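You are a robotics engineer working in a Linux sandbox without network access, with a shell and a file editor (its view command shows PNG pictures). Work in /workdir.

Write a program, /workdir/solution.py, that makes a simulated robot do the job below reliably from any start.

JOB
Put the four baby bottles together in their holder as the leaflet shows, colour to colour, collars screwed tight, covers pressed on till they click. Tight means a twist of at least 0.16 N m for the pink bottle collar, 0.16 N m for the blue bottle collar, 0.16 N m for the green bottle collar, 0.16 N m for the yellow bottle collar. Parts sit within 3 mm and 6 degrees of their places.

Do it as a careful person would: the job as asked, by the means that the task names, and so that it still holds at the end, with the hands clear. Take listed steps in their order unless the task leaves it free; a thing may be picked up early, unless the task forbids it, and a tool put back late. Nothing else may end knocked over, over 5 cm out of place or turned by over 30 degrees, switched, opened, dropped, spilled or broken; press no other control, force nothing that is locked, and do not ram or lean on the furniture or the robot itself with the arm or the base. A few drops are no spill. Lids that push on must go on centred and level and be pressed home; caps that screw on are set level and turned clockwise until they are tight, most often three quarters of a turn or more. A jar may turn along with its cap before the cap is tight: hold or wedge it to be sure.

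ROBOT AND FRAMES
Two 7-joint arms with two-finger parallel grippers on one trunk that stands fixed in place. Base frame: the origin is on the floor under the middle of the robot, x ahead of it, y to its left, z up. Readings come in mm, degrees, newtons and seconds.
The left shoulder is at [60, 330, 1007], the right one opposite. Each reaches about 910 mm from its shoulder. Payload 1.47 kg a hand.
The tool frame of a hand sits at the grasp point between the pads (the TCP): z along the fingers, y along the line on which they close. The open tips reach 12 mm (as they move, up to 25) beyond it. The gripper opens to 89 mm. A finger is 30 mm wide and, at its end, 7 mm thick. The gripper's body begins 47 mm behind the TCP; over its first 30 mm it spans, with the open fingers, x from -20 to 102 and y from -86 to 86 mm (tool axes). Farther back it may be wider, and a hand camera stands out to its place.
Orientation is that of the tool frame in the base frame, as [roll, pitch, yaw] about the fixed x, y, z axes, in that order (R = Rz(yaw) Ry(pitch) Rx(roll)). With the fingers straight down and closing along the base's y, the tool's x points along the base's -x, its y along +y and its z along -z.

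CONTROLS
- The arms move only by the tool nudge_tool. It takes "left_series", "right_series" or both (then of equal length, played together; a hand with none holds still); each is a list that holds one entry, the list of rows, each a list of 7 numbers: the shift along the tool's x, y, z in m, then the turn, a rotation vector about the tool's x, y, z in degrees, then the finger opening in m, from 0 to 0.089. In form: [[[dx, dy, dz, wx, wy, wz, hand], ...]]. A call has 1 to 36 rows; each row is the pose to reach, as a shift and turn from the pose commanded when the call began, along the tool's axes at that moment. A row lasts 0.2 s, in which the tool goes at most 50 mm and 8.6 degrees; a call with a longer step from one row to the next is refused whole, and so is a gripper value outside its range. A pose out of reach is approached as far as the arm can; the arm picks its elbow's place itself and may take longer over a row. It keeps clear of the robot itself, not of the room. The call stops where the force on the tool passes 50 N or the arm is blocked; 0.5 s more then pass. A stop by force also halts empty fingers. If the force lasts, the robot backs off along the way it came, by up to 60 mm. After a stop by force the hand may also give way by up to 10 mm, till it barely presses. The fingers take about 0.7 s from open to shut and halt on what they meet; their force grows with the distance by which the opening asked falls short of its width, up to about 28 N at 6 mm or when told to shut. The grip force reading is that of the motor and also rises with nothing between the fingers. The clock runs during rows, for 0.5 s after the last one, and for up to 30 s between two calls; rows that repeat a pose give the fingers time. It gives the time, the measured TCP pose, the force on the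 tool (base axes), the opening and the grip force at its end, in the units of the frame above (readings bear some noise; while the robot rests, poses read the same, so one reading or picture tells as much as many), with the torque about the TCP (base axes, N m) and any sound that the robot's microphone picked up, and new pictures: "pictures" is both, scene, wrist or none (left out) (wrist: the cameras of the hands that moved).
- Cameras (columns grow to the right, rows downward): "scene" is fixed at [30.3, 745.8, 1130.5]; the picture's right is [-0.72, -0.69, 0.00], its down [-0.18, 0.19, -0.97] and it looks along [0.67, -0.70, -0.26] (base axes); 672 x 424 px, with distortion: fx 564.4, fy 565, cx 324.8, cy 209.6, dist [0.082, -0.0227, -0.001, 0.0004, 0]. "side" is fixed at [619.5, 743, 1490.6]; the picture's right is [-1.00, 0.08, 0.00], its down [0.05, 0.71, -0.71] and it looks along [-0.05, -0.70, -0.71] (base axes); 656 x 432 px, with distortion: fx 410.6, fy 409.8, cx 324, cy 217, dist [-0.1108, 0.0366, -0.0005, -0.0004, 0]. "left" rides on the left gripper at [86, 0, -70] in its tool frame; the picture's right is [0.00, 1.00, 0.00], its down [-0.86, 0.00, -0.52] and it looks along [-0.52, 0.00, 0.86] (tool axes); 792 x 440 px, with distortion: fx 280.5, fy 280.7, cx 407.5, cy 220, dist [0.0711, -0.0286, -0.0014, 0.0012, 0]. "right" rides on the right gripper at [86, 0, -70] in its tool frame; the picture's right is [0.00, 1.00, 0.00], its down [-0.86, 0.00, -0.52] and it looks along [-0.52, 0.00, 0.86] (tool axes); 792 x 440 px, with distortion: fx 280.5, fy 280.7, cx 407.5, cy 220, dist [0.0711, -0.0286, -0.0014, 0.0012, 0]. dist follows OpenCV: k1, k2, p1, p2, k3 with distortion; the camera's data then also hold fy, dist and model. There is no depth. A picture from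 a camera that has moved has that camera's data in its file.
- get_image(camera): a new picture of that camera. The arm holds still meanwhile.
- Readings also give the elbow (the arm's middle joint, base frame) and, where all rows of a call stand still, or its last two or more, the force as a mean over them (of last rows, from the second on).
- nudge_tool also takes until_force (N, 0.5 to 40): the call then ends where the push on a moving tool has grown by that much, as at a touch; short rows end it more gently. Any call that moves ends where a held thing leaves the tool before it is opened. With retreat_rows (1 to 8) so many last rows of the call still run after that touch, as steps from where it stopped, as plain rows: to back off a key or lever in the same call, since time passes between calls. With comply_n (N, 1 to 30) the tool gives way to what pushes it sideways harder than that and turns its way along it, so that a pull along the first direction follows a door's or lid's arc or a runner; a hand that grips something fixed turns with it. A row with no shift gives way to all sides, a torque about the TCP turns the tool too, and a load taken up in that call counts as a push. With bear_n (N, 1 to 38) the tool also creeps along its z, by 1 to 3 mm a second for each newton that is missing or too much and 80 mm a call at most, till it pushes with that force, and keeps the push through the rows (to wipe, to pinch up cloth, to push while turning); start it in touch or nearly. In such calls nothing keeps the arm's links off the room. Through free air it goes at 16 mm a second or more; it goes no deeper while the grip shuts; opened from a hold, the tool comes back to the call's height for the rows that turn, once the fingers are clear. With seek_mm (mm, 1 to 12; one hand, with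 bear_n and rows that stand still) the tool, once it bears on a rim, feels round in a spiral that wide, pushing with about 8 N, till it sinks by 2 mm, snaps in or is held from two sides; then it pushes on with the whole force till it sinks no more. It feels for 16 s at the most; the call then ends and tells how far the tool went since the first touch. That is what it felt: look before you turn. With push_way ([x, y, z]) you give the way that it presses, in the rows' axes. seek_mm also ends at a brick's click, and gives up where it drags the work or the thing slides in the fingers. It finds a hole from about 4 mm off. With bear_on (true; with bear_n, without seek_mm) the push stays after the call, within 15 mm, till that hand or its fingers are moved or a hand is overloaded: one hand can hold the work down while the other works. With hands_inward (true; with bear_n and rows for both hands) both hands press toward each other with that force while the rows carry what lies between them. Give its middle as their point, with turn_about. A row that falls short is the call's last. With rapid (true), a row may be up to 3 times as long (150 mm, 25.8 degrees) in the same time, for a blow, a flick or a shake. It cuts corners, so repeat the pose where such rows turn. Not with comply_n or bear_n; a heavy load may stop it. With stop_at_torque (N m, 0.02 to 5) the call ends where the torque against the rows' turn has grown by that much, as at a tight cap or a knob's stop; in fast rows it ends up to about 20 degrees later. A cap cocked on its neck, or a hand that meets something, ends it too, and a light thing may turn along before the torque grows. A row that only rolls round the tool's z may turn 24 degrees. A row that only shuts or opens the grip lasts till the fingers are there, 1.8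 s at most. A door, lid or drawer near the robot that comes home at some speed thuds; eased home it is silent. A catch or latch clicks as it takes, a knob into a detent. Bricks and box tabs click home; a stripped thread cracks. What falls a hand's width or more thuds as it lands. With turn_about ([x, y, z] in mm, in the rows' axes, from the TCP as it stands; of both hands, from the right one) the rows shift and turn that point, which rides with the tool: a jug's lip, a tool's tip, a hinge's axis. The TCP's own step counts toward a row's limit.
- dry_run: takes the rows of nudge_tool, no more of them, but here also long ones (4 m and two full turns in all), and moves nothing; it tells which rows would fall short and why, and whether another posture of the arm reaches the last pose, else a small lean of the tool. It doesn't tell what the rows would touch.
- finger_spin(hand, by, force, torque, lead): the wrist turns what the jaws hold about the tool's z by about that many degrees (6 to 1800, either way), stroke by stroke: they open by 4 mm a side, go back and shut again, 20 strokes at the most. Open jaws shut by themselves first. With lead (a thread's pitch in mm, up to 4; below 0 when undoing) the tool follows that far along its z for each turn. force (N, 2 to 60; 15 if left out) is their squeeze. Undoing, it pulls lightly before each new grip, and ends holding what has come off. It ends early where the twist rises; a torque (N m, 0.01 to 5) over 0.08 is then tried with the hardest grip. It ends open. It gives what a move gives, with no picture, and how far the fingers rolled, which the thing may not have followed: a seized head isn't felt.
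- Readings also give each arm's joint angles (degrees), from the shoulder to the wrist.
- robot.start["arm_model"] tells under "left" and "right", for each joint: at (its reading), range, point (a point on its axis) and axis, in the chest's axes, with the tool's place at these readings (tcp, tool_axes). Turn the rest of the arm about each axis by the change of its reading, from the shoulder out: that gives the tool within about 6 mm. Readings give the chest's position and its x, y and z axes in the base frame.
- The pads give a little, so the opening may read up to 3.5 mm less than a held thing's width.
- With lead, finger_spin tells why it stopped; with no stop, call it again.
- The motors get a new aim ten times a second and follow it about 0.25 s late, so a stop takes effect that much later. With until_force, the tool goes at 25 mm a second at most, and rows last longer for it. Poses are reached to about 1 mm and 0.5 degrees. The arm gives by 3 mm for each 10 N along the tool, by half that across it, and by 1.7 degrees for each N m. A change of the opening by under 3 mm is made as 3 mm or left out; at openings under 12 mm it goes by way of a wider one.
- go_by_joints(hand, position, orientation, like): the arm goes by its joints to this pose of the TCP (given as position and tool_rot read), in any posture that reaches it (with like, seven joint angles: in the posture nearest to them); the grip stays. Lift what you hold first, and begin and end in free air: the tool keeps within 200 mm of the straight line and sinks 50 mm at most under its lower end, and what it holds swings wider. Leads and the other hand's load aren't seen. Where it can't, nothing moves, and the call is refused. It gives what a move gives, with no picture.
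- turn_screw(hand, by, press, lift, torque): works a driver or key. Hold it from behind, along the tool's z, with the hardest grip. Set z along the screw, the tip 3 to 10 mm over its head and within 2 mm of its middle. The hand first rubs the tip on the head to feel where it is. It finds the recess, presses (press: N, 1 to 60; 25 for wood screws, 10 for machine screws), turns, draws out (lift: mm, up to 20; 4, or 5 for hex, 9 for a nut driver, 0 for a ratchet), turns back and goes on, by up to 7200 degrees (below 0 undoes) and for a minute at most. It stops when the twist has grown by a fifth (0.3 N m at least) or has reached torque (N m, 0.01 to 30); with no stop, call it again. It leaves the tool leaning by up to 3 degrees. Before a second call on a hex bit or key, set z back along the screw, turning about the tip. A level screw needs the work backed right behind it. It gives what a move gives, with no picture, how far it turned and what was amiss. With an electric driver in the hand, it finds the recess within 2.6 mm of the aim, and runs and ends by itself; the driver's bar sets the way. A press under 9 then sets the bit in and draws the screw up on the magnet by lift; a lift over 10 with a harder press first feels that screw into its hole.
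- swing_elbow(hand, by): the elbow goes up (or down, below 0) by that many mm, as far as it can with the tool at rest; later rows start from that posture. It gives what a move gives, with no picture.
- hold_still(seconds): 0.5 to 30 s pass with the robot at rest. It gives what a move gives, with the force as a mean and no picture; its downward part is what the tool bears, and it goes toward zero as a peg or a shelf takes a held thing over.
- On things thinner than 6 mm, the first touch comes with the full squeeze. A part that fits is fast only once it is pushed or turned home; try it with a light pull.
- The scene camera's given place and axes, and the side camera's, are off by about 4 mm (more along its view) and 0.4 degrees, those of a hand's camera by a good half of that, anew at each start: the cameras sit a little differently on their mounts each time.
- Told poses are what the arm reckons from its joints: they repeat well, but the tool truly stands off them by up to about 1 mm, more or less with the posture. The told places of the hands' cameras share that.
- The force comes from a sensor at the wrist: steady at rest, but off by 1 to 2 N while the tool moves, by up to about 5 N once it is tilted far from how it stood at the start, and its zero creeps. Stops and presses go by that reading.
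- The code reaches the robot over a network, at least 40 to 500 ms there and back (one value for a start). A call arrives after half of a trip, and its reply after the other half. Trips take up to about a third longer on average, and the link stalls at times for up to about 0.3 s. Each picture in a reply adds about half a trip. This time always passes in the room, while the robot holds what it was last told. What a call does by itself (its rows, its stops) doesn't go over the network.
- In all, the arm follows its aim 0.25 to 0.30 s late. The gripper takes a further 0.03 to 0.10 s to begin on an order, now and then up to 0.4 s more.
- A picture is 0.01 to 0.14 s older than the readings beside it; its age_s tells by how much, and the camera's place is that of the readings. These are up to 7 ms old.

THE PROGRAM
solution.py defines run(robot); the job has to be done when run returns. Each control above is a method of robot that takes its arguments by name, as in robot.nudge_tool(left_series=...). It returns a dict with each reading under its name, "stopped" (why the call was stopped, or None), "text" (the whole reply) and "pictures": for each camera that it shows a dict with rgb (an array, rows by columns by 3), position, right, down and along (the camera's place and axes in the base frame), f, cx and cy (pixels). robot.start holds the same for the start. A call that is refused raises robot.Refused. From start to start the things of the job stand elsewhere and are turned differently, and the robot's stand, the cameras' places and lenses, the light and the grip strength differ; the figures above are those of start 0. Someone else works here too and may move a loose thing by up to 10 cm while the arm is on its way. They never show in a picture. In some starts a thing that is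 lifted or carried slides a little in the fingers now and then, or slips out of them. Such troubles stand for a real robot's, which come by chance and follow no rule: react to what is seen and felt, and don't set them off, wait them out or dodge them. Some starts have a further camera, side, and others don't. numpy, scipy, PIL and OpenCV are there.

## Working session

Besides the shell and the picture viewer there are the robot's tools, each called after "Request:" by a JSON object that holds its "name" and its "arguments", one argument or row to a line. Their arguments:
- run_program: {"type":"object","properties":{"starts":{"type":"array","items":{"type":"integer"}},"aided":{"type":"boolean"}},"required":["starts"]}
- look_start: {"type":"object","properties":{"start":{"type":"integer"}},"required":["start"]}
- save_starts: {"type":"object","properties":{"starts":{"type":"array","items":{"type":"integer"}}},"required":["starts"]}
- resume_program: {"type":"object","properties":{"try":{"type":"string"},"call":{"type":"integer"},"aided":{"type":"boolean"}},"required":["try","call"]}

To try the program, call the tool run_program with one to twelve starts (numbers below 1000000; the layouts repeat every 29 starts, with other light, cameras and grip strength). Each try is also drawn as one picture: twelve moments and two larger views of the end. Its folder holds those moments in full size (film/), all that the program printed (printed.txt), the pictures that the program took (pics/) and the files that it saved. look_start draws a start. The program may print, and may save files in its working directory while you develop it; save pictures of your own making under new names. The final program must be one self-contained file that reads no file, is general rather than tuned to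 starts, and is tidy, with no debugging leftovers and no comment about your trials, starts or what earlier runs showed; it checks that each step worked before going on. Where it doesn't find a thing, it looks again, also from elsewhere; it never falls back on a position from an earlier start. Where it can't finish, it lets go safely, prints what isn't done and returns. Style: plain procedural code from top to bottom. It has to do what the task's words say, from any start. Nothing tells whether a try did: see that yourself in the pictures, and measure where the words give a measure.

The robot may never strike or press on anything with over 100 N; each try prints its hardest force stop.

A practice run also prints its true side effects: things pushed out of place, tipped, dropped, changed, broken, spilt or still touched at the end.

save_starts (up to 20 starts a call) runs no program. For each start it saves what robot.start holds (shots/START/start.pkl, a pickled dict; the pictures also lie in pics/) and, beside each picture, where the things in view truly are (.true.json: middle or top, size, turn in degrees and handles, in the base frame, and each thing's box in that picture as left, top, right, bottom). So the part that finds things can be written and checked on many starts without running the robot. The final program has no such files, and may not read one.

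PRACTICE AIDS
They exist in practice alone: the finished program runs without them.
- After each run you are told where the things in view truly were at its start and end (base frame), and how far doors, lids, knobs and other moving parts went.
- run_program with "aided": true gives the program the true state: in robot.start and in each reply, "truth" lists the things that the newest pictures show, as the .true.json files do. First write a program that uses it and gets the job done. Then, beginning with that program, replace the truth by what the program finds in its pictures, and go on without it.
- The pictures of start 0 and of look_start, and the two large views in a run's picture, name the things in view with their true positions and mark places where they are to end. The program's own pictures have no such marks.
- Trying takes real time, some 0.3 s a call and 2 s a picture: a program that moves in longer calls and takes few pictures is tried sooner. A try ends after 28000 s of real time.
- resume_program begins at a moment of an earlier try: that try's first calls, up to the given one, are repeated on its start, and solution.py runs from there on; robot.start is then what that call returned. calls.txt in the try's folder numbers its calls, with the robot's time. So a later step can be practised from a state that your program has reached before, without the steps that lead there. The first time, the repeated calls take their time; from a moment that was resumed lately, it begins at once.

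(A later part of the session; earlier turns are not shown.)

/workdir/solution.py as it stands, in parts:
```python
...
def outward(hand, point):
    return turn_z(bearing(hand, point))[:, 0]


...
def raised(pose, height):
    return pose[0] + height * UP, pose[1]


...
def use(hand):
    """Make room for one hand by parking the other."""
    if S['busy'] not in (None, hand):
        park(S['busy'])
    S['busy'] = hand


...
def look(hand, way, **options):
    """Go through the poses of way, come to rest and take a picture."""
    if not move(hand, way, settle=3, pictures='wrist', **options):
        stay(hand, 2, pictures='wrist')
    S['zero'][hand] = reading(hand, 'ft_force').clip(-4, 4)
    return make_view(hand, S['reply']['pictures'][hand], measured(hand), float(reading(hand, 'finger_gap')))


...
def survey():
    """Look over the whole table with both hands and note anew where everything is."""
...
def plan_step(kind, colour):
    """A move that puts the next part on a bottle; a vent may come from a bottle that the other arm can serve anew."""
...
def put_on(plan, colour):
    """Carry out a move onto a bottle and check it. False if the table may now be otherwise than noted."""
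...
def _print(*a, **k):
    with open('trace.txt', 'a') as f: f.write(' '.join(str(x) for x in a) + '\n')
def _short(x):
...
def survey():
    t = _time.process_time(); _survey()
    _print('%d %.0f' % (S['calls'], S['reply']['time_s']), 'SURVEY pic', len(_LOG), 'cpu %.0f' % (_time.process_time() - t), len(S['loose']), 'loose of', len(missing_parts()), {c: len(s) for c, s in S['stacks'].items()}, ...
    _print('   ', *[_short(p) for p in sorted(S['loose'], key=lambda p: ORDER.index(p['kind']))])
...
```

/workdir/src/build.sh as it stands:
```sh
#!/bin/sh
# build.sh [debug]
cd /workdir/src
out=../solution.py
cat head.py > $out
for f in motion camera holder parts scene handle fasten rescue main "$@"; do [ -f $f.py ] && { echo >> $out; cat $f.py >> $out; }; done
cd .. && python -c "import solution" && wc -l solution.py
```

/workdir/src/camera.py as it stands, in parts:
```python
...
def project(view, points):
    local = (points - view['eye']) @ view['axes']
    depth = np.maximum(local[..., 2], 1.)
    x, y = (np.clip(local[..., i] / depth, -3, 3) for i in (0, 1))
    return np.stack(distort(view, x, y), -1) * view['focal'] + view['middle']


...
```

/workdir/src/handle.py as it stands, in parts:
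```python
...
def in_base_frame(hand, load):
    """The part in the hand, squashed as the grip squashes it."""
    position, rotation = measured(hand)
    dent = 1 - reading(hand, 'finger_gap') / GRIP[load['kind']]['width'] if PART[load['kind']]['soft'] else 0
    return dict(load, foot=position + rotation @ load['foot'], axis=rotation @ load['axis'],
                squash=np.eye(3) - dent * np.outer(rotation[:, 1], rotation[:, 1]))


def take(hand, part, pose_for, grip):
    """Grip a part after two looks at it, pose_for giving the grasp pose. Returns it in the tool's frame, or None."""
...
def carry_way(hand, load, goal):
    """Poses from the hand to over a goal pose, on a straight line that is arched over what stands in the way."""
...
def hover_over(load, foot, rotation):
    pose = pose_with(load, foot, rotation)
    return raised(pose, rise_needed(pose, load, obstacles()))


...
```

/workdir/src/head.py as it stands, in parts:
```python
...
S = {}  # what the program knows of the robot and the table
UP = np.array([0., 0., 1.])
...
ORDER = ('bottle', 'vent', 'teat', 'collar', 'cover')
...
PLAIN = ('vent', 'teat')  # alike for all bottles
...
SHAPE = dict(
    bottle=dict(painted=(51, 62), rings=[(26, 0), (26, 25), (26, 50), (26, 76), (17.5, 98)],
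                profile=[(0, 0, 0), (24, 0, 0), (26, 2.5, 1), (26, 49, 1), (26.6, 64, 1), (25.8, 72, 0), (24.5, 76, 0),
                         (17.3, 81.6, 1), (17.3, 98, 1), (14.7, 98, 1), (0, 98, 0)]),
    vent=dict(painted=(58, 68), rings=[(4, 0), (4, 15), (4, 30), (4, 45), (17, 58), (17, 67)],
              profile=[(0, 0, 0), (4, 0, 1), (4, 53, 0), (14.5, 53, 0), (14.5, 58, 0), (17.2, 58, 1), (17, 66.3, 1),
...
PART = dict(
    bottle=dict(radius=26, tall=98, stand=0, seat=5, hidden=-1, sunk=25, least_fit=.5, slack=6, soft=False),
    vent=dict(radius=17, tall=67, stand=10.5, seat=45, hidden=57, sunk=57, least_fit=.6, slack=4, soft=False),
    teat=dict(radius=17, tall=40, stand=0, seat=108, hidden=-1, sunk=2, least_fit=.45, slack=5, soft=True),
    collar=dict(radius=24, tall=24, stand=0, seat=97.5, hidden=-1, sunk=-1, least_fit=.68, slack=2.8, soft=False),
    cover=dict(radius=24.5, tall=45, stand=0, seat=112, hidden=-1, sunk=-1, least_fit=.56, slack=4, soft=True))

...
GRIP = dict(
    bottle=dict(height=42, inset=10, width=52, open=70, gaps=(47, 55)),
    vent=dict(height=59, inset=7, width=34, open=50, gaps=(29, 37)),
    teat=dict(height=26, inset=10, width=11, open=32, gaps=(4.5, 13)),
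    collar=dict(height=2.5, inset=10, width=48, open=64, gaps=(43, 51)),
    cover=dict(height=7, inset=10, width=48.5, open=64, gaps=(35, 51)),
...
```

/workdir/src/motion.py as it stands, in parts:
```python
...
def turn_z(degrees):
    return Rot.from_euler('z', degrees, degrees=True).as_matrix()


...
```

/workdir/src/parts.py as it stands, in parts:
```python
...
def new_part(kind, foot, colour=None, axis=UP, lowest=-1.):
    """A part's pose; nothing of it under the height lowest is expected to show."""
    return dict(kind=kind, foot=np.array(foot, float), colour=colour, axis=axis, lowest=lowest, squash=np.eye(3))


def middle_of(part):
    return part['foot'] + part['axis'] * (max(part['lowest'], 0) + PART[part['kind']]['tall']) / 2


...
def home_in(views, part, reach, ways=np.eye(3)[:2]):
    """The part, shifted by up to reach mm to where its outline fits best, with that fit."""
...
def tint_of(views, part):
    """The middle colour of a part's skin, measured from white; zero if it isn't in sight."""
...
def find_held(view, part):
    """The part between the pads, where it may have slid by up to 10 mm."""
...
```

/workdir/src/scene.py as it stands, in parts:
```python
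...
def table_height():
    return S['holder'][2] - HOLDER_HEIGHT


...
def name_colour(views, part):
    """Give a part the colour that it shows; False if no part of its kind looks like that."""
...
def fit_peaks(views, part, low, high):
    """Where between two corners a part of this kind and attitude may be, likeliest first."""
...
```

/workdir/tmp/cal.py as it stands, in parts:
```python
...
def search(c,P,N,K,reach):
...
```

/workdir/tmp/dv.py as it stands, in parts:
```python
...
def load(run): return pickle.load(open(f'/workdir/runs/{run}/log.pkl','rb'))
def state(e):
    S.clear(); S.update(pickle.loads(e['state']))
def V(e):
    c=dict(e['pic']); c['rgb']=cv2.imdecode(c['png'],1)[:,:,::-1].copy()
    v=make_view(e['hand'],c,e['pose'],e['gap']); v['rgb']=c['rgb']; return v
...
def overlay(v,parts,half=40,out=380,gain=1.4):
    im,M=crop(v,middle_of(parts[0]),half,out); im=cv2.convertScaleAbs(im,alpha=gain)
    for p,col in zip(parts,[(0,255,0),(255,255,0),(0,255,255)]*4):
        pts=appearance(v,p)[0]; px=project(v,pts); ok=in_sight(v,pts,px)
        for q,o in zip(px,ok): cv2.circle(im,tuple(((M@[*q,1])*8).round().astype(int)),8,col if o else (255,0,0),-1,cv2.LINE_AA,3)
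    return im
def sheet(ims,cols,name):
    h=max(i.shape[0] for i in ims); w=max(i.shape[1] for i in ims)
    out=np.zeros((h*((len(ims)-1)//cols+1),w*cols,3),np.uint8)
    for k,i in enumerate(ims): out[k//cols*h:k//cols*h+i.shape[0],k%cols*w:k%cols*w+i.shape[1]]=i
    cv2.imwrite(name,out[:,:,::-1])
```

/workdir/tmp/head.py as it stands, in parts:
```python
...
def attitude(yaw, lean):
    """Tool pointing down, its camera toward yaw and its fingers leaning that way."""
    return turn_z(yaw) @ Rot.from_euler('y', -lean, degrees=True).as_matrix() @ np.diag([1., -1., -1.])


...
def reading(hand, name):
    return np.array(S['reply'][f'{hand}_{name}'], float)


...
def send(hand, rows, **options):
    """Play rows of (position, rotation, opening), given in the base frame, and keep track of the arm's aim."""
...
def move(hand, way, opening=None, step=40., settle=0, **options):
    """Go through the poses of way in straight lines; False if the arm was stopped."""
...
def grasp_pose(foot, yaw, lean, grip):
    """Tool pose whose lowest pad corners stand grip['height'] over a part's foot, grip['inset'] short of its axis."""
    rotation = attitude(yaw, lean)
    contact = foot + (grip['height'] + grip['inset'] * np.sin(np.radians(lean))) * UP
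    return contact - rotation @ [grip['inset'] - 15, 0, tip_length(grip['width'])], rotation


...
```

```bash
cd /workdir; cat > tmp/q.py <<'E'
exec(open('/workdir/tmp/dv.py').read())
cases=pickle.load(open('tmp/held2.pkl','rb'))
def base(e,l,give):
    pos,rot=e['pose']; dent=1-(e['gap']+give)/GRIP[l['kind']]['width'] if PART[l['kind']]['soft'] else 0
    return dict(l,foot=pos+rot@l['foot'],axis=rot@l['axis'],squash=np.eye(3)-dent*np.outer(rot[:,1],rot[:,1]))
R={}
for run,i,kind,col,e,l,t in cases:
    if kind=='cover' or t is None: continue
    state(e); v=V(e); rot=e['pose'][1]
    fw=np.cross(rot[:,1],UP); fw*=np.sign(fw@rot[:,0])
    for give in ((0,.6,1.3) if kind=='teat' else (0,)):
        p=base(e,l,give); q=find_held(v,p); d=middle_of(dict(q,lowest=0))-t; d0=middle_of(dict(p,lowest=0))-t
        R.setdefault((kind,give),[]).append([d@fw,d[2],q['fit'],d0@fw,d0[2]])
        if abs(d@fw)>2 or abs(d[2])>3 or np.abs(d0).max()>3: print(run,kind,give,np.array(R[kind,give][-1]))
for c in R: print(c,len(R[c]),np.median(R[c],0),np.std(R[c],0),np.min(R[c],0)[2])
E
python tmp/q.py; cat runs/026_start*/trace.txt | grep -B1 -A1 " lower -> " | awk '/bring_near/{split($5,a,"/");k=a[1]} / lower /{n[k]++; if($5>2.0) h[k]++} END{for(k in n) print k,n[k],h[k]}'
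```

```text
025_start40 teat 1.3 [-2.28 -1.06  0.37 -1.53  0.53]
025_start40 teat 0.6 [-2.26 -2.34  0.61 -1.84 -0.36]
025_start40 teat 1.3 [-2.8  -3.47  0.53 -1.84 -0.36]
025_start40 teat 0 [-2.17 -1.33  0.69 -1.33 -0.07]
025_start40 teat 1.3 [-2.37 -1.51  0.51 -1.33 -0.07]
025_start40 teat 0 [-2.29 -2.24  0.62 -1.11 -0.85]
025_start40 teat 0.6 [-2.72 -3.42  0.57 -1.11 -0.85]
025_start40 teat 1.3 [-2.31 -2.51  0.49 -1.11 -0.85]
025_start41 teat 0.6 [-2.03 -2.82  0.61 -0.38 -0.28]
026_start44 teat 0.6 [-2.44 -1.37  0.56 -0.23  0.85]
026_start44 teat 1.3 [-3.06 -2.74  0.5  -0.23  0.85]
026_start44 teat 0.6 [-2.07 -1.21  0.72 -0.81  0.67]
026_start44 teat 1.3 [-2.38 -1.62  0.61 -0.81  0.67]
026_start45 teat 0 [-2.45 -1.24  0.59 -0.8  -4.  ]
026_start45 teat 0.6 [-2.89 -2.14  0.55 -0.8  -4.  ]
026_start45 teat 1.3 [-2.87 -1.87  0.5  -0.8  -4.  ]
026_start45 teat 1.3 [-2.22 -1.92  0.48 -1.    0.54]
026_start46 vent 0 [-1.33 -3.13  1.07 -0.52 -0.95]
026_start46 teat 0.6 [-3.08 -3.95  0.53 -0.89 -0.58]
026_start46 teat 1.3 [-2.19 -2.44  0.42 -0.89 -0.58]
026_start47 teat 0.6 [-1.79 -3.05  0.6  -0.39 -0.4 ]
026_start47 teat 1.3 [-3.14 -5.17  0.52 -0.39 -0.4 ]
026_start48 teat 1.3 [-2.05 -1.84  0.52 -0.66  0.82]
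026_start49 vent 0 [-0.18 -1.75  1.11 -0.09  3.27]
026_start50 teat 1.3 [-2.23 -0.57  0.56 -1.32  1.21]
026_start50 teat 1.3 [-2.37 -1.21  0.58 -0.94  0.88]
('bottle', 0) 64 [-0.04  0.59  0.84 -0.15  0.6 ] [0.57 0.59 0.07 0.65 0.72] 0.6695401519859907
('vent', 0) 64 [-0.33  0.04  1.04 -0.38  0.22] [0.6  0.95 0.11 0.73 0.73] 0.7577752085298507
('teat', 0) 64 [-0.52 -0.13  0.69 -0.37  0.45] [0.76 0.97 0.08 0.59 0.85] 0.4452876665591107
('teat', 0.6) 64 [-0.93 -0.72  0.61 -0.37  0.45] [0.76 1.11 0.07 0.59 0.85] 0.39254238589242696
('teat', 1.3) 64 [-1.   -0.91  0.54 -0.37  0.45] [0.88 1.15 0.07 0.59 0.85] 0.37016067233753464
('collar', 0) 32 [-0.19  0.57  1.11 -0.12  0.36] [0.54 0.6  0.05 0.59 0.65] 0.9963930181569416
teat 48 
cover 69 23
vent 50 
bottle 48 1
collar 48 25
```

```bash
cd /workdir
python - <<'E'
s=open('src/head.py').read()
s=s.replace("slack=6, soft=False","slack=6, soft=0").replace("slack=4, soft=False","slack=4, soft=0").replace("slack=2.8, soft=False","slack=2.8, soft=0")
s=s.replace("slack=5, soft=True","slack=5, soft=11.3").replace("slack=4, soft=True","slack=4, soft=47.1")
open('src/head.py','w').write(s)
s=open('src/handle.py').read()
s=s.replace("dent = 1 - reading(hand, 'finger_gap') / GRIP[load['kind']]['width'] if PART[load['kind']]['soft'] else 0","dent = 1 - reading(hand, 'finger_gap') / PART[load['kind']]['soft'] if PART[load['kind']]['soft'] else 0")
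open('src/handle.py','w').write(s)
E
cat > tmp/drops.py <<'E'

def assemble():
    survey()
    rng = np.random.default_rng(int(abs(S['holder'][0]) * 1e4) % 100000)
    todo = [('bottle', c, rng.random() < .6) for c in ('yellow', 'green', 'blue', 'pink')] + [('vent', c, 1) for c in ('yellow', 'green', 'green')] + [('teat', c, 1) for c in ('yellow', 'blue', 'pink')]
    todo += [(k, c, 1) for k in ('collar', 'cover') for c in ('pink', 'blue', 'green')]
    for kind, colour, drop in todo:
        for _ in range(2):
            plan = plan_step(kind, colour)
            if not plan: break
            if not drop:
                if not put_on(plan, colour): survey()
                break
            hand, grip = plan['hand'], GRIP[kind]
            use(hand)
            load = take(hand, plan['part'], lambda found: grasp_pose(found['foot'], plan['take_yaw'], plan['lean'], grip), grip)
            if not load:
                survey(); continue
            hover = hover_over(load, plan['goal'], attitude(plan['leave_yaw'], plan['lean']))
            way = carry_way(hand, load, (hover[0] - 40 * outward(hand, plan['goal']), hover[1]))
            way = way[:int(len(way) * rng.uniform(.25, 1)) + 1]
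            move(hand, way[:-2] or way[:1], step=25)
            at = in_base_frame(hand, load)['foot']
            send(hand, [(*way[-2], grip['open']), (*way[-1], grip['open'])] + [(*way[-1], grip['open'])] * 3)
            look(hand, [raised(S['aim'][hand], 20)])
            _print('DROP', kind, colour, _short(at))
            break
        if (kind, colour) in (('bottle', 'pink'), ('teat', 'pink'), ('collar', 'green'), ('cover', 'green')): survey()
    S['reply'] = S['robot'].get_image(camera='scene')
E
src/build.sh debug; cat tmp/drops.py >> solution.py; python -c "import solution"
```

```text
1244 solution.py
```

Request:
{"name": "run_program", "arguments": {
  "starts": [55,56,57,58],
  "aided": true
}}

```text
start 55: the program ran to its end; ended at 685 s after 213 calls; force stops 0; side effects: bb collar pink on the floor; bb collar blue on the floor; bb cover green on the floor; bb bottle yellow on the floor; picture: runs/027_start55/film.png
truly, at the start (base frame, mm): pink baby bottle middle [763.0, 326.0, 789.0], turned -118.0 degrees; vent tube middle [746.0, -162.0, 784.0], turned -94.0 degrees; bottle teat middle [664.0, 248.0, 760.0], turned -71.0 degrees; blue baby bottle middle [625.0, 413.0, 789.0], turned -77.0 degrees; vent tube middle [741.0, -228.0, 784.0], turned -94.0 degrees; bottle teat middle [670.0, 176.0, 760.0], turned -92.0 degrees; green baby bottle middle [596.0, 323.0, 789.0], turned -65.0 degrees; vent tube middle [812.0, -167.0, 784.0], turned -94.0 degrees; bottle teat middle [674.0, 118.0, 760.0], turned -97.0 degrees; yellow baby bottle middle [747.0, 421.0, 789.0], turned -89.0 degrees; vent tube middle [807.0, -232.0, 784.0], turned -94.0 degrees; bottle teat middle [640.0, 45.0, 760.0], turned -101.0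 degrees; pink bottle collar middle [569.0, 62.0, 752.0], turned -96.0 degrees; pink teat cover middle [652.0, -88.0, 762.0], turned -111.0 degrees; blue bottle collar middle [575.0, 225.0, 752.0], turned -114.0 degrees; blue teat cover middle [556.0, -128.0, 762.0], turned -76.0 degrees
truly, at the end (base frame, mm): 
Not done - pink bottle: vent, teat, collar, cover not put on; blue bottle: vent, teat, collar, cover not put on; green bottle: bottle, vent, teat, collar, cover not put on; yellow bottle: bottle, vent, teat, collar, cover not put on

start 56: the program ran to its end; ended at 782 s after 228 calls; force stops 0; side effects: bb cover pink is still touched; picture: runs/027_start56/film.png
truly, at the start (base frame, mm): pink baby bottle middle [701.0, 295.0, 789.0], turned -108.0 degrees; vent tube middle [736.0, -143.0, 784.0], turned -89.0 degrees; bottle teat middle [648.0, 222.0, 760.0], turned -90.0 degrees; blue baby bottle middle [568.0, 408.0, 789.0], turned -109.0 degrees; vent tube middle [737.0, -209.0, 784.0], turned -89.0 degrees; bottle teat middle [657.0, 132.0, 760.0], turned -109.0 degrees; green baby bottle middle [610.0, 307.0, 789.0], turned -107.0 degrees; vent tube middle [802.0, -142.0, 784.0], turned -89.0 degrees; bottle teat middle [635.0, 61.0, 760.0], turned -102.0 degrees; yellow baby bottle middle [755.0, 408.0, 789.0], turned -101.0 degrees; vent tube middle [803.0, -208.0, 784.0], turned -89.0 degrees; bottle teat middle [637.0, -23.0, 760.0], turned -95.0 degrees; pink bottle collar middle [553.0, 60.0, 752.0], turned -97.0 degrees; pink teat cover middle [662.0, -95.0, 762.0], turned -79.0 degrees; blue bottle collar middle [578.0, 227.0, 752.0], turned -96.0 degrees; blue teat cover middle [578.0, -123.0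, 762.0], turned -86.0 degrees
truly, at the end (base frame, mm): 
Not done - pink bottle: bottle, vent, teat, collar, cover not put on; blue bottle: bottle, vent, teat, collar, cover not put on; green bottle: bottle, vent, teat, collar, cover not put on; yellow bottle: bottle, vent, teat, collar, cover not put on

start 57: the program ran to its end; ended at 739 s after 224 calls; force stops 0; side effects: bb vent0 on the floor; picture: runs/027_start57/film.png
truly, at the start (base frame, mm): pink baby bottle middle [729.0, 327.0, 789.0], turned -94.0 degrees; vent tube middle [731.0, -130.0, 784.0], turned -95.0 degrees; bottle teat middle [662.0, 241.0, 760.0], turned -65.0 degrees; blue baby bottle middle [616.0, 415.0, 789.0], turned -94.0 degrees; vent tube middle [724.0, -196.0, 784.0], turned -95.0 degrees; bottle teat middle [644.0, 151.0, 760.0], turned -83.0 degrees; green baby bottle middle [589.0, 331.0, 789.0], turned -86.0 degrees; vent tube middle [796.0, -137.0, 784.0], turned -95.0 degrees; bottle teat middle [657.0, 89.0, 760.0], turned -118.0 degrees; yellow baby bottle middle [742.0, 420.0, 789.0], turned -100.0 degrees; vent tube middle [790.0, -202.0, 784.0], turned -95.0 degrees; bottle teat middle [678.0, 7.0, 760.0], turned -93.0 degrees; pink bottle collar middle [573.0, 77.0, 752.0], turned -81.0 degrees; pink teat cover middle [648.0, -95.0, 762.0], turned -85.0 degrees; blue bottle collar middle [564.0, 225.0, 752.0], turned -96.0 degrees; blue teat cover middle [571.0, -115.0, 762.0], turned -63.0 degrees
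truly, at the end (base frame, mm): pink baby bottle middle [750.0, 222.0, 794.0], turned -103.0 degrees; vent tube middle [411.0, -278.0, 11.0], turned -144.0 degrees; bottle teat middle [628.0, 194.0, 751.0], turned -125.0 degrees; blue baby bottle middle [636.0, 357.0, 789.0], turned -102.0 degrees; vent tube middle [607.0, -7.0, 751.0], turned -161.0 degrees; bottle teat middle [656.0, 147.0, 760.0], turned -91.0 degrees; green baby bottle middle [751.0, 65.0, 794.0], turned -107.0 degrees; vent tube middle [751.0, -13.0, 818.0], turned -59.0 degrees; bottle teat middle [659.0, 16.0, 751.0], turned 12.0 degrees; yellow baby bottle middle [750.0, -13.0, 794.0], turned -134.0 degrees; vent tube middle [790.0, -202.0, 784.0], turned -95.0 degrees; bottle teat middle [682.0, 6.0, 760.0], turned -92.0 degrees; pink bottle collar middle [611.0, 104.0, 752.0], turned -77.0 degrees; pink teat cover middle [615.0, 36.0, 763.0], turned -51.0 degrees; blue bottle collar middle [649.0, 210.0, 762.0], turned -167.0 degrees; blue teat cover middle [654.0, 73.0, 762.0], turned -78.0 degrees
Not done - pink bottle: vent, teat, collar, cover not put on; blue bottle: bottle, vent, teat, collar, cover not put on; green bottle: vent, teat, collar, cover not put on; yellow bottle: teat, collar, cover not put on

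start 58: the program ran to its end; ended at 711 s after 211 calls; force stops 0; side effects: none; picture: runs/027_start58/film.png
truly, at the start (base frame, mm): pink baby bottle middle [748.0, 324.0, 789.0], turned -68.0 degrees; vent tube middle [721.0, -119.0, 784.0], turned -84.0 degrees; bottle teat middle [646.0, 198.0, 760.0], turned -98.0 degrees; blue baby bottle middle [621.0, 414.0, 789.0], turned -89.0 degrees; vent tube middle [728.0, -185.0, 784.0], turned -84.0 degrees; bottle teat middle [666.0, 138.0, 760.0], turned -83.0 degrees; green baby bottle middle [626.0, 323.0, 789.0], turned -74.0 degrees; vent tube middle [787.0, -112.0, 784.0], turned -84.0 degrees; bottle teat middle [630.0, 80.0, 760.0], turned -104.0 degrees; yellow baby bottle middle [728.0, 417.0, 789.0], turned -89.0 degrees; vent tube middle [794.0, -178.0, 784.0], turned -84.0 degrees; bottle teat middle [650.0, 15.0, 760.0], turned -108.0 degrees; pink bottle collar middle [548.0, 73.0, 752.0], turned -96.0 degrees; pink teat cover middle [647.0, -97.0, 762.0], turned -97.0 degrees; blue bottle collar middle [568.0, 218.0, 752.0], turned -117.0 degrees; blue teat cover middle [558.0, -98.0, 762.0], turned -83.0 degrees
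truly, at the end (base frame, mm): pink baby bottle middle [731.0, 311.0, 789.0], turned -79.0 degrees; vent tube middle [783.0, -73.0, 773.0], turned -100.0 degrees; bottle teat middle [652.0, 194.0, 760.0], turned -94.0 degrees; blue baby bottle middle [639.0, 359.0, 789.0], turned -106.0 degrees; vent tube middle [681.0, 23.0, 751.0], turned -5.0 degrees; bottle teat middle [674.0, 165.0, 761.0], turned -52.0 degrees; green baby bottle middle [751.0, 67.0, 794.0], turned -110.0 degrees; vent tube middle [772.0, -99.0, 835.0], turned -83.0 degrees; bottle teat middle [630.0, 80.0, 760.0], turned -105.0 degrees; yellow baby bottle middle [750.0, -12.0, 794.0], turned -123.0 degrees; vent tube middle [794.0, -178.0, 784.0], turned -84.0 degrees; bottle teat middle [661.0, 30.0, 751.0], turned -171.0 degrees; pink bottle collar middle [566.0, 89.0, 752.0], turned -88.0 degrees; pink teat cover middle [603.0, -121.0, 764.0], turned 0.0 degrees; blue bottle collar middle [670.0, 156.0, 765.0], turned -25.0 degrees; blue teat cover middle [531.0, -67.0, 764.0], turned 104.0 degrees
Not done - pink bottle: bottle, vent, teat, collar, cover not put on; blue bottle: bottle, vent, teat, collar, cover not put on; green bottle: vent, teat, collar, cover not put on; yellow bottle: vent, teat, collar, cover not put on
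```

```bash
cd /workdir; cat > tmp/q.py <<'E'
exec(open('/workdir/tmp/dv.py').read())
import re
names=dict(bottle='baby bottle', vent='vent', teat='bottle teat', collar='collar', cover='cover')
ims=[]
for s in (55,56,57,58):
    L=load(f'027_start{s}'); drops=re.findall(r'DROP (\w+) (\w+) \((.*)\)',open(f'runs/027_start{s}/trace.txt').read())
    idx=[i for i,e in enumerate(L) if e['tag'].startswith('assemble')]
    print('==',s,[i for i,e in enumerate(L) if e['tag']=='look_at/survey'][::8])
    for (k,c,at),i in zip(drops,idx):
        at=np.array(at.split(),float)
        # truth in this or following pictures
        found=None
        for e in L[i:i+1]:
            ts=[t for t in e['truth'] or [] if names[k] in t['name'] and (k in PLAIN or c in t['name'])]
            if ts: found=min(ts,key=lambda t:np.linalg.norm(t['centre'][:2]-at[:2])-(t['tilt']>10)*60)
        print(' ',k,c,'h %.0f'%(at[2]-740),at[:2].round(), found and (found['centre'],'tilt',found['tilt']))
    state(L[-1])
    for e in (L[-8],L[-7]) : 
        pass
    last=L[-8:]
    for e in last:
        if abs(e['pose'][0][0]-540)<40 and abs(e['pose'][0][1]-100)<150: ims.append(V(e)['rgb'][:330,80:720])
sheet(ims,2,'tmp/o.png')
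E
python tmp/q.py
```

```text
== 55 [8, 20, 39, 63, 74, 88, 105]
  bottle yellow h 108 [738. 310.] ([609.0, 263.0, 765.0], 'tilt', 91)
  bottle green h 73 [631. 250.] ([662.0, 209.0, 777.0], 'tilt', 75)
  vent yellow h 46 [ 732. -101.] ([759.0, -116.0, 751.0], 'tilt', 77)
  vent green h 46 [750. -28.] ([737.0, -8.0, 768.0], 'tilt', 52)
  vent green h 46 [ 731. -104.] ([781.0, -87.0, 751.0], 'tilt', 77)
  teat yellow h 30 [654.  31.] ([654.0, 31.0, 760.0], 'tilt', 0)
  teat blue h 39 [673. 119.] ([673.0, 119.0, 760.0], 'tilt', 0)
  teat pink h 28 [664.  66.] ([664.0, 67.0, 760.0], 'tilt', 0)
  collar pink h 73 [640. 145.] ([273.0, -25.0, 23.0], 'tilt', 126)
  collar green h 19 [586. -26.] None
  cover pink h 39 [664. -24.] None
  cover blue h 54 [625.  -4.] None
  cover green h 59 [630. -65.] None
== 56 [8, 26, 37, 63, 75, 88, 99, 116]
  bottle yellow h 107 [746. 312.] ([808.0, 323.0, 792.0], 'tilt', 38)
  bottle green h 35 [626. 272.] ([627.0, 270.0, 789.0], 'tilt', 0)
  bottle blue h 38 [699. 178.] ([693.0, 173.0, 819.0], 'tilt', 8)
  bottle pink h 38 [698. 294.] ([700.0, 291.0, 789.0], 'tilt', 0)
  vent yellow h 46 [720. -54.] None
  vent green h 72 [ 791. -117.] None
  vent green h 46 [726. -61.] None
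  teat yellow h 56 [669. -26.] None
  teat blue h 82 [687. 124.] None
  teat pink h 103 [662. 124.] None
  collar pink h 107 [686. 202.] None
  collar blue h 106 [609. 211.] None
  collar green h 91 [701.  34.] None
  cover pink h 109 [708. 202.] None
  cover blue h 29 [606. -65.] None
  cover green h 78 [668. -25.] None
== 57 [8, 31, 57, 73, 83, 91, 108]
  bottle blue h 8 [630. 374.] ([636.0, 357.0, 789.0], 'tilt', 0)
  vent yellow h 74 [720. -77.] ([606.0, -24.0, 767.0], 'tilt', 109)
  vent green h 111 [746. -24.] ([751.0, -13.0, 819.0], 'tilt', 0)
  vent green h 95 [717.  -7.] ([624.0, 6.0, 751.0], 'tilt', 77)
  teat yellow h 68 [686.  24.] ([659.0, 16.0, 751.0], 'tilt', 111)
  teat blue h 33 [657. 151.] ([657.0, 151.0, 760.0], 'tilt', 0)
  teat pink h 74 [689. 232.] ([628.0, 194.0, 751.0], 'tilt', 111)
  collar pink h 48 [622. 129.] ([618.0, 100.0, 752.0], 'tilt', 0)
  collar blue h 84 [679. 169.] ([649.0, 210.0, 762.0], 'tilt', 142)
  cover pink h 71 [684.  97.] ([621.0, 42.0, 763.0], 'tilt', 93)
  cover blue h 93 [682.  96.] ([654.0, 73.0, 762.0], 'tilt', 180)
  cover green h 67 [641. -60.] None
== 58 [8, 30, 56, 73, 85, 99]
  bottle blue h 10 [637. 376.] ([639.0, 359.0, 789.0], 'tilt', 0)
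  bottle pink h 40 [736. 289.] ([731.0, 311.0, 789.0], 'tilt', 0)
  vent yellow h 74 [776. -98.] ([773.0, -99.0, 836.0], 'tilt', 1)
  vent green h 91 [720. -36.] ([783.0, -73.0, 773.0], 'tilt', 180)
  vent green h 108 [720.  23.] ([687.0, 11.0, 751.0], 'tilt', 77)
  teat yellow h 69 [684.  -6.] ([658.0, 33.0, 751.0], 'tilt', 111)
  teat blue h 24 [654. 194.] ([653.0, 194.0, 760.0], 'tilt', 0)
  teat pink h 41 [680. 163.] ([679.0, 163.0, 760.0], 'tilt', 0)
  collar pink h 35 [568.  90.] ([566.0, 89.0, 752.0], 'tilt', 0)
  collar blue h 78 [674. 173.] ([670.0, 156.0, 765.0], 'tilt', 42)
  collar green h 92 [675.  62.] None
  cover pink h 55 [666.  -9.] ([603.0, -121.0, 764.0], 'tilt', 93)
  cover blue h 74 [633.  23.] ([531.0, -66.0, 764.0], 'tilt', 93)
  cover green h 74 [659. -37.] None
```

View /workdir/tmp/o.png

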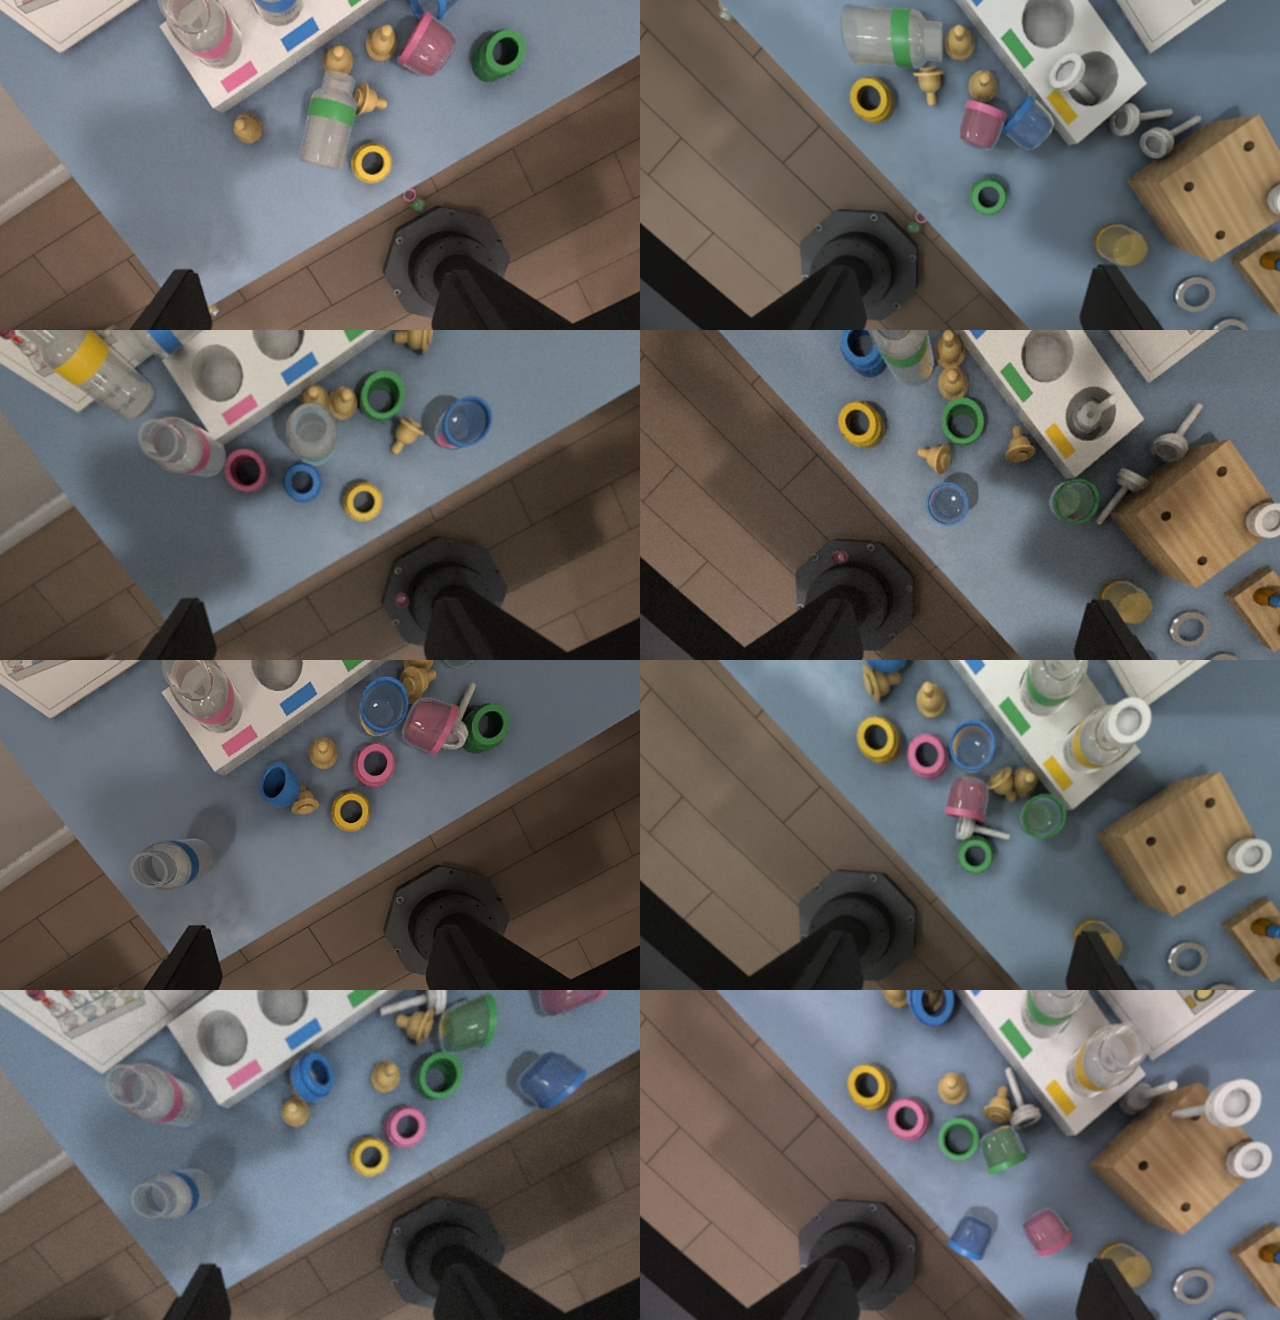

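```bash
cd /workdir
cat > tmp/q.py <<'E'
exec(open('/workdir/tmp/dv.py').read())
LY=dict(bottle=91,vent=77,teat=111,collar=90,cover=93)
for k in ('collar','cover'): SHAPE[k]['painted']=(-1,50)
def resting(kind, place, pitch, heading):
    sine,cosine=np.sin(np.radians(pitch)),np.cos(np.radians(pitch))
    axis=turn_z(heading)@[sine,0,cosine]
    lowest=min(h*cosine-r*sine for r,h,_ in SHAPE[kind]['profile'])
    return new_part(kind,np.r_[(place-axis*PART[kind]['tall']/2)[:2],table_height()-lowest],axis=axis)
import sys
s=sys.argv[1]
L=load(f'027_start{s}'); state(L[-1]); vs=[V(e) for e in L[-8:]]
middle=S['holder'][:3]; low, high = middle[:2] - [270, 380], middle[:2] + [130, 380]
ims=[]
for kind in ORDER:
    t=time.process_time(); c=[]
    for pitch,h in [(180,0),(0,0)]+[(LY[kind],h) for h in range(0,360,24)]:
        if kind=='vent' and pitch==0: continue
        m=resting(kind,middle,pitch,h)
        for p in fit_peaks(vs,m,low,high)[:5]: c.append(dict(home_in(vs,p,4),pitch=pitch,h=h))
    c.sort(key=lambda p:-p['fit']); kept=[]
    for p in c:
        near=[q for q in kept if np.linalg.norm((middle_of(p)-middle_of(q))[:2])<25]
        if not near: kept.append(p); p['rivals']={}
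        elif p['pitch']!=near[0]['pitch']: near[0]['rivals'].setdefault(p['pitch'],round(float(p['fit']),2))
    print(kind,'cpu %.0f'%(time.process_time()-t))
    for p in kept[:6]:
        if p['pitch'] not in(0,180):
            q=max((dict(home_in(vs,resting(kind,middle_of(p),p['pitch'],p['h']+d),3),h=p['h']+d) for d in range(-12,13,4)),key=merit); p.update(q)
        ok=name_colour(vs,p); tn=tint_of(vs,p)
        print('  ',middle_of(p).round(),p['pitch'],p['h'],'fit %.2f'%p['fit'],p['rivals'],p['colour'],ok,'hue %.0f %.2f'%(np.degrees(np.arctan2(tn[1],tn[0])),np.hypot(*tn[:2])))
        v=min(vs,key=lambda v:np.linalg.norm(project(v,middle_of(p))-v['middle']+[0,40]))
        ims.append(overlay(v,[p],60 if kind=='bottle' else 45,230,1.3))
    ims+= [np.zeros((230,230,3),np.uint8)]*(-len(ims)%6)
sheet(ims,6,f'tmp/o{s}.png')
E
(python tmp/q.py 55 > tmp/55.txt; python tmp/q.py 56 > tmp/56.txt) & (python tmp/q.py 57 > tmp/57.txt;  python tmp/q.py 58 > tmp/58.txt); wait; cat tmp/55.txt tmp/57.txt
```

```text
bottle cpu 54
   [621. 162. 768.] 91 316 fit 0.69 {} green True hue 163 0.43
   [751. 223. 790.] 180 0 fit 0.50 {0: 0.47, 91: 0.28} yellow True hue 76 0.01
   [751. 143. 790.] 180 0 fit 0.50 {0: 0.47} yellow True hue 93 0.01
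   [751.  66. 790.] 180 0 fit 0.40 {} blue True hue -80 0.00
   [ 662. -187.  790.] 180 0 fit 0.38 {0: 0.36} yellow True hue 79 0.24
   [748. -28. 768.] 91 0 fit 0.35 {} yellow True hue 75 0.00
vent cpu 34
   [ 796. -124.  752.] 77 168 fit 0.92 {} None True hue 67 0.01
   [668. 248. 774.] 180 0 fit 0.74 {} None True hue 73 0.12
   [781. -86. 752.] 77 148 fit 0.89 {} None True hue 71 0.01
   [664.  68. 774.] 180 0 fit 0.61 {} None True hue 58 0.10
   [673. 118. 774.] 180 0 fit 0.58 {} None True hue 72 0.10
   [929. 422. 752.] 77 24 fit 0.51 {} None True hue 0 0.00
teat cpu 35
   [668. 248. 761.] 0 0 fit 1.02 {111: 0.41} None True hue 74 0.36
   [673. 119. 761.] 0 0 fit 1.00 {111: 0.4} None True hue 74 0.35
   [664.  67. 761.] 0 0 fit 0.99 {111: 0.38} None True hue 73 0.36
   [ 783. -122.  752.] 111 336 fit 0.59 {180: 0.4} None False hue 64 0.01
   [561. 140. 761.] 180 0 fit 0.50 {111: 0.46, 0: 0.46} None False hue 81 0.67
   [585. -36. 761.] 180 0 fit 0.49 {111: 0.44, 0: 0.4} None False hue 172 0.37
collar cpu 34
   [583. -34. 753.] 0 0 fit 1.27 {180: 0.77} green True hue 170 0.37
   [555. 141. 753.] 0 0 fit 1.27 {180: 0.69} yellow True hue 81 0.65
   [711.  70. 765.] 90 0 fit 0.78 {} green False hue -173 0.01
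   [711. 147. 765.] 90 0 fit 0.75 {} blue False hue -116 0.03
   [711. 225. 765.] 90 0 fit 0.74 {} pink False hue -31 0.01
   [ 667. -191.  753.] 180 0 fit 0.65 {0: 0.59} yellow True hue 78 0.32
cover cpu 37
   [ 667. -191.  763.] 0 0 fit 1.12 {180: 0.56, 93: 0.52} yellow True hue 78 0.36
   [628.  34. 765.] 93 208 fit 0.90 {0: 0.47} pink True hue 0 0.23
   [675.  -4. 765.] 93 276 fit 0.75 {0: 0.58, 180: 0.37} blue True hue -116 0.31
   [583. -34. 763.] 0 0 fit 0.57 {180: 0.36, 93: 0.31} green True hue 178 0.30
   [866. -52. 765.] 93 264 fit 0.55 {} blue True hue -122 0.17
   [556. 141. 763.] 0 0 fit 0.52 {} yellow True hue 79 0.46
bottle cpu 51
   [634. 355. 789.] 0 0 fit 0.92 {180: 0.55} blue True hue -124 0.63
   [750. 223. 789.] 180 0 fit 0.60 {0: 0.57, 91: 0.27} yellow True hue 74 0.01
   [751.  67. 789.] 180 0 fit 0.51 {0: 0.49} yellow True hue 96 0.01
   [750. -12. 789.] 180 0 fit 0.48 {0: 0.46} yellow True hue 87 0.02
   [653.  74. 789.] 180 0 fit 0.44 {} blue True hue -119 0.33
   [902. 385. 767.] 91 24 fit 0.42 {} yellow True hue 64 0.01
vent cpu 32
   [655. 145. 773.] 180 0 fit 0.74 {} None True hue 79 0.04
   [606.  -7. 751.] 77 124 fit 0.65 {} None True hue 0 0.13
   [917. 427. 751.] 77 24 fit 0.47 {} None True hue 70 0.01
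   [909. -27. 751.] 77 -4 fit 0.50 {} None True hue 0 0.00
   [829.  -7. 751.] 77 264 fit 0.41 {} None True hue -121 0.17
   [870.   1. 751.] 77 260 fit 0.45 {} None True hue 64 0.01
teat cpu 35
   [655. 145. 760.] 0 0 fit 1.03 {111: 0.41} None True hue 74 0.36
   [628. 192. 751.] 111 344 fit 0.71 {} None False hue 72 0.21
   [612. 103. 760.] 180 0 fit 0.58 {0: 0.44, 111: 0.4} None False hue -3 0.30
   [580. 155. 760.] 180 0 fit 0.58 {0: 0.43, 111: 0.42} None False hue 80 0.59
   [653. 213. 760.] 180 0 fit 0.54 {} None False hue -124 0.64
   [681.   5. 760.] 0 0 fit 0.52 {111: 0.5} None True hue 74 0.36
collar cpu 34
   [580. 153. 752.] 0 0 fit 1.32 {180: 0.75} yellow True hue 80 0.64
   [610. 103. 752.] 0 0 fit 1.22 {180: 0.69} pink True hue -2 0.32
   [577. -23. 752.] 0 0 fit 1.01 {180: 0.61} green True hue 170 0.33
   [710. 146. 764.] 90 0 fit 0.70 {} blue False hue -116 0.04
   [710. 224. 764.] 90 0 fit 0.68 {} pink False hue -17 0.01
   [711.  70. 764.] 90 0 fit 0.68 {} green False hue -179 0.02
cover cpu 36
   [653.  72. 763.] 180 0 fit 0.97 {0: 0.61, 93: 0.47} blue True hue -118 0.35
   [ 624. -214.  763.] 0 0 fit 0.95 {180: 0.59, 93: 0.5} yellow True hue 78 0.35
   [666. -38. 763.] 180 0 fit 0.91 {0: 0.58, 93: 0.47} green True hue 180 0.22
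   [649. 210. 763.] 0 0 fit 0.57 {93: 0.4} blue True hue -123 0.61
   [903. 383. 764.] 93 280 fit 0.60 {} yellow False hue 65 0.01
   [580. 153. 763.] 0 0 fit 0.53 {93: 0.33} yellow True hue 78 0.46
```

```bash
cd /workdir; python - <<'E'
import re
for s in (56,58):
    for l in open(f'tmp/{s}.txt'):
        m=re.search(r'fit ([\d.]+)',l)
        if not m or float(m[1])>.55: print(l.rstrip())
E
```

```text
bottle cpu 54
   [702. 292. 790.] 0 0 fit 0.74 {} pink True hue 2 0.36
   [643. 168. 790.] 0 0 fit 0.72 {180: 0.44} green True hue 162 0.38
vent cpu 35
   [828. -96. 752.] 77 192 fit 0.86 {} None True hue 58 0.01
   [ 726. -112.  752.] 77 20 fit 0.77 {} None True hue 75 0.01
teat cpu 34
   [592.  75. 752.] 111 120 fit 0.72 {} None True hue 74 0.32
   [680.  20. 752.] 111 56 fit 0.86 {} None True hue 73 0.33
   [682. 144. 761.] 0 0 fit 0.61 {111: 0.35} None True hue 74 0.36
collar cpu 32
   [553. 154. 753.] 0 0 fit 1.28 {180: 0.74} yellow True hue 81 0.67
   [642.  78. 753.] 180 0 fit 1.00 {0: 0.65} green True hue 168 0.38
   [657. 256. 753.] 180 0 fit 0.97 {0: 0.7, 90: 0.37} pink True hue -0 0.31
   [611. 205. 753.] 0 0 fit 0.88 {180: 0.48} blue True hue -123 0.50
   [712. 220. 765.] 90 0 fit 0.69 {} pink False hue -0 0.01
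   [712. 141. 765.] 90 0 fit 0.62 {} blue False hue -123 0.01
cover cpu 35
   [ 657. -223.  763.] 0 0 fit 1.08 {180: 0.56, 93: 0.51} yellow True hue 78 0.37
   [569.  21. 763.] 180 0 fit 0.98 {0: 0.59, 93: 0.47} blue True hue -118 0.38
   [680. -74. 763.] 180 0 fit 0.92 {0: 0.56, 93: 0.45} green True hue -180 0.20
   [559. 155. 763.] 0 0 fit 0.62 {} yellow True hue 79 0.40
bottle cpu 52
   [734. 310. 791.] 0 0 fit 0.65 {180: 0.42} pink True hue -1 0.35
   [640. 359. 791.] 0 0 fit 0.60 {180: 0.41} blue True hue -122 0.59
vent cpu 34
   [631.  80. 775.] 180 0 fit 0.65 {} None True hue 73 0.14
   [681.  23. 753.] 77 248 fit 0.77 {} None True hue -134 0.01
teat cpu 35
   [631.  81. 762.] 0 0 fit 0.95 {111: 0.37} None True hue 74 0.35
   [653. 195. 762.] 0 0 fit 0.71 {111: 0.3} None True hue 74 0.32
collar cpu 33
   [559. 143. 754.] 0 0 fit 1.09 {180: 0.71} yellow True hue 80 0.61
   [567.  89. 754.] 0 0 fit 1.04 {180: 0.66} pink True hue -1 0.31
   [596.  32. 754.] 180 0 fit 0.93 {0: 0.72} green True hue 171 0.35
   [ 647. -225.  754.] 180 0 fit 0.63 {0: 0.49, 90: 0.36} yellow True hue 78 0.30
   [712. -15. 766.] 90 4 fit 0.56 {} yellow False hue 75 0.02
cover cpu 35
   [ 650. -226.  764.] 0 0 fit 0.94 {180: 0.62, 93: 0.47} yellow True hue 79 0.37
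   [627. -10. 766.] 93 72 fit 0.68 {} green True hue 163 0.18
   [531. -65. 766.] 93 24 fit 0.67 {} blue True hue -116 0.36
   [ 603. -121.  766.] 93 84 fit 0.80 {0: 0.51, 180: 0.49} pink True hue -2 0.24
```

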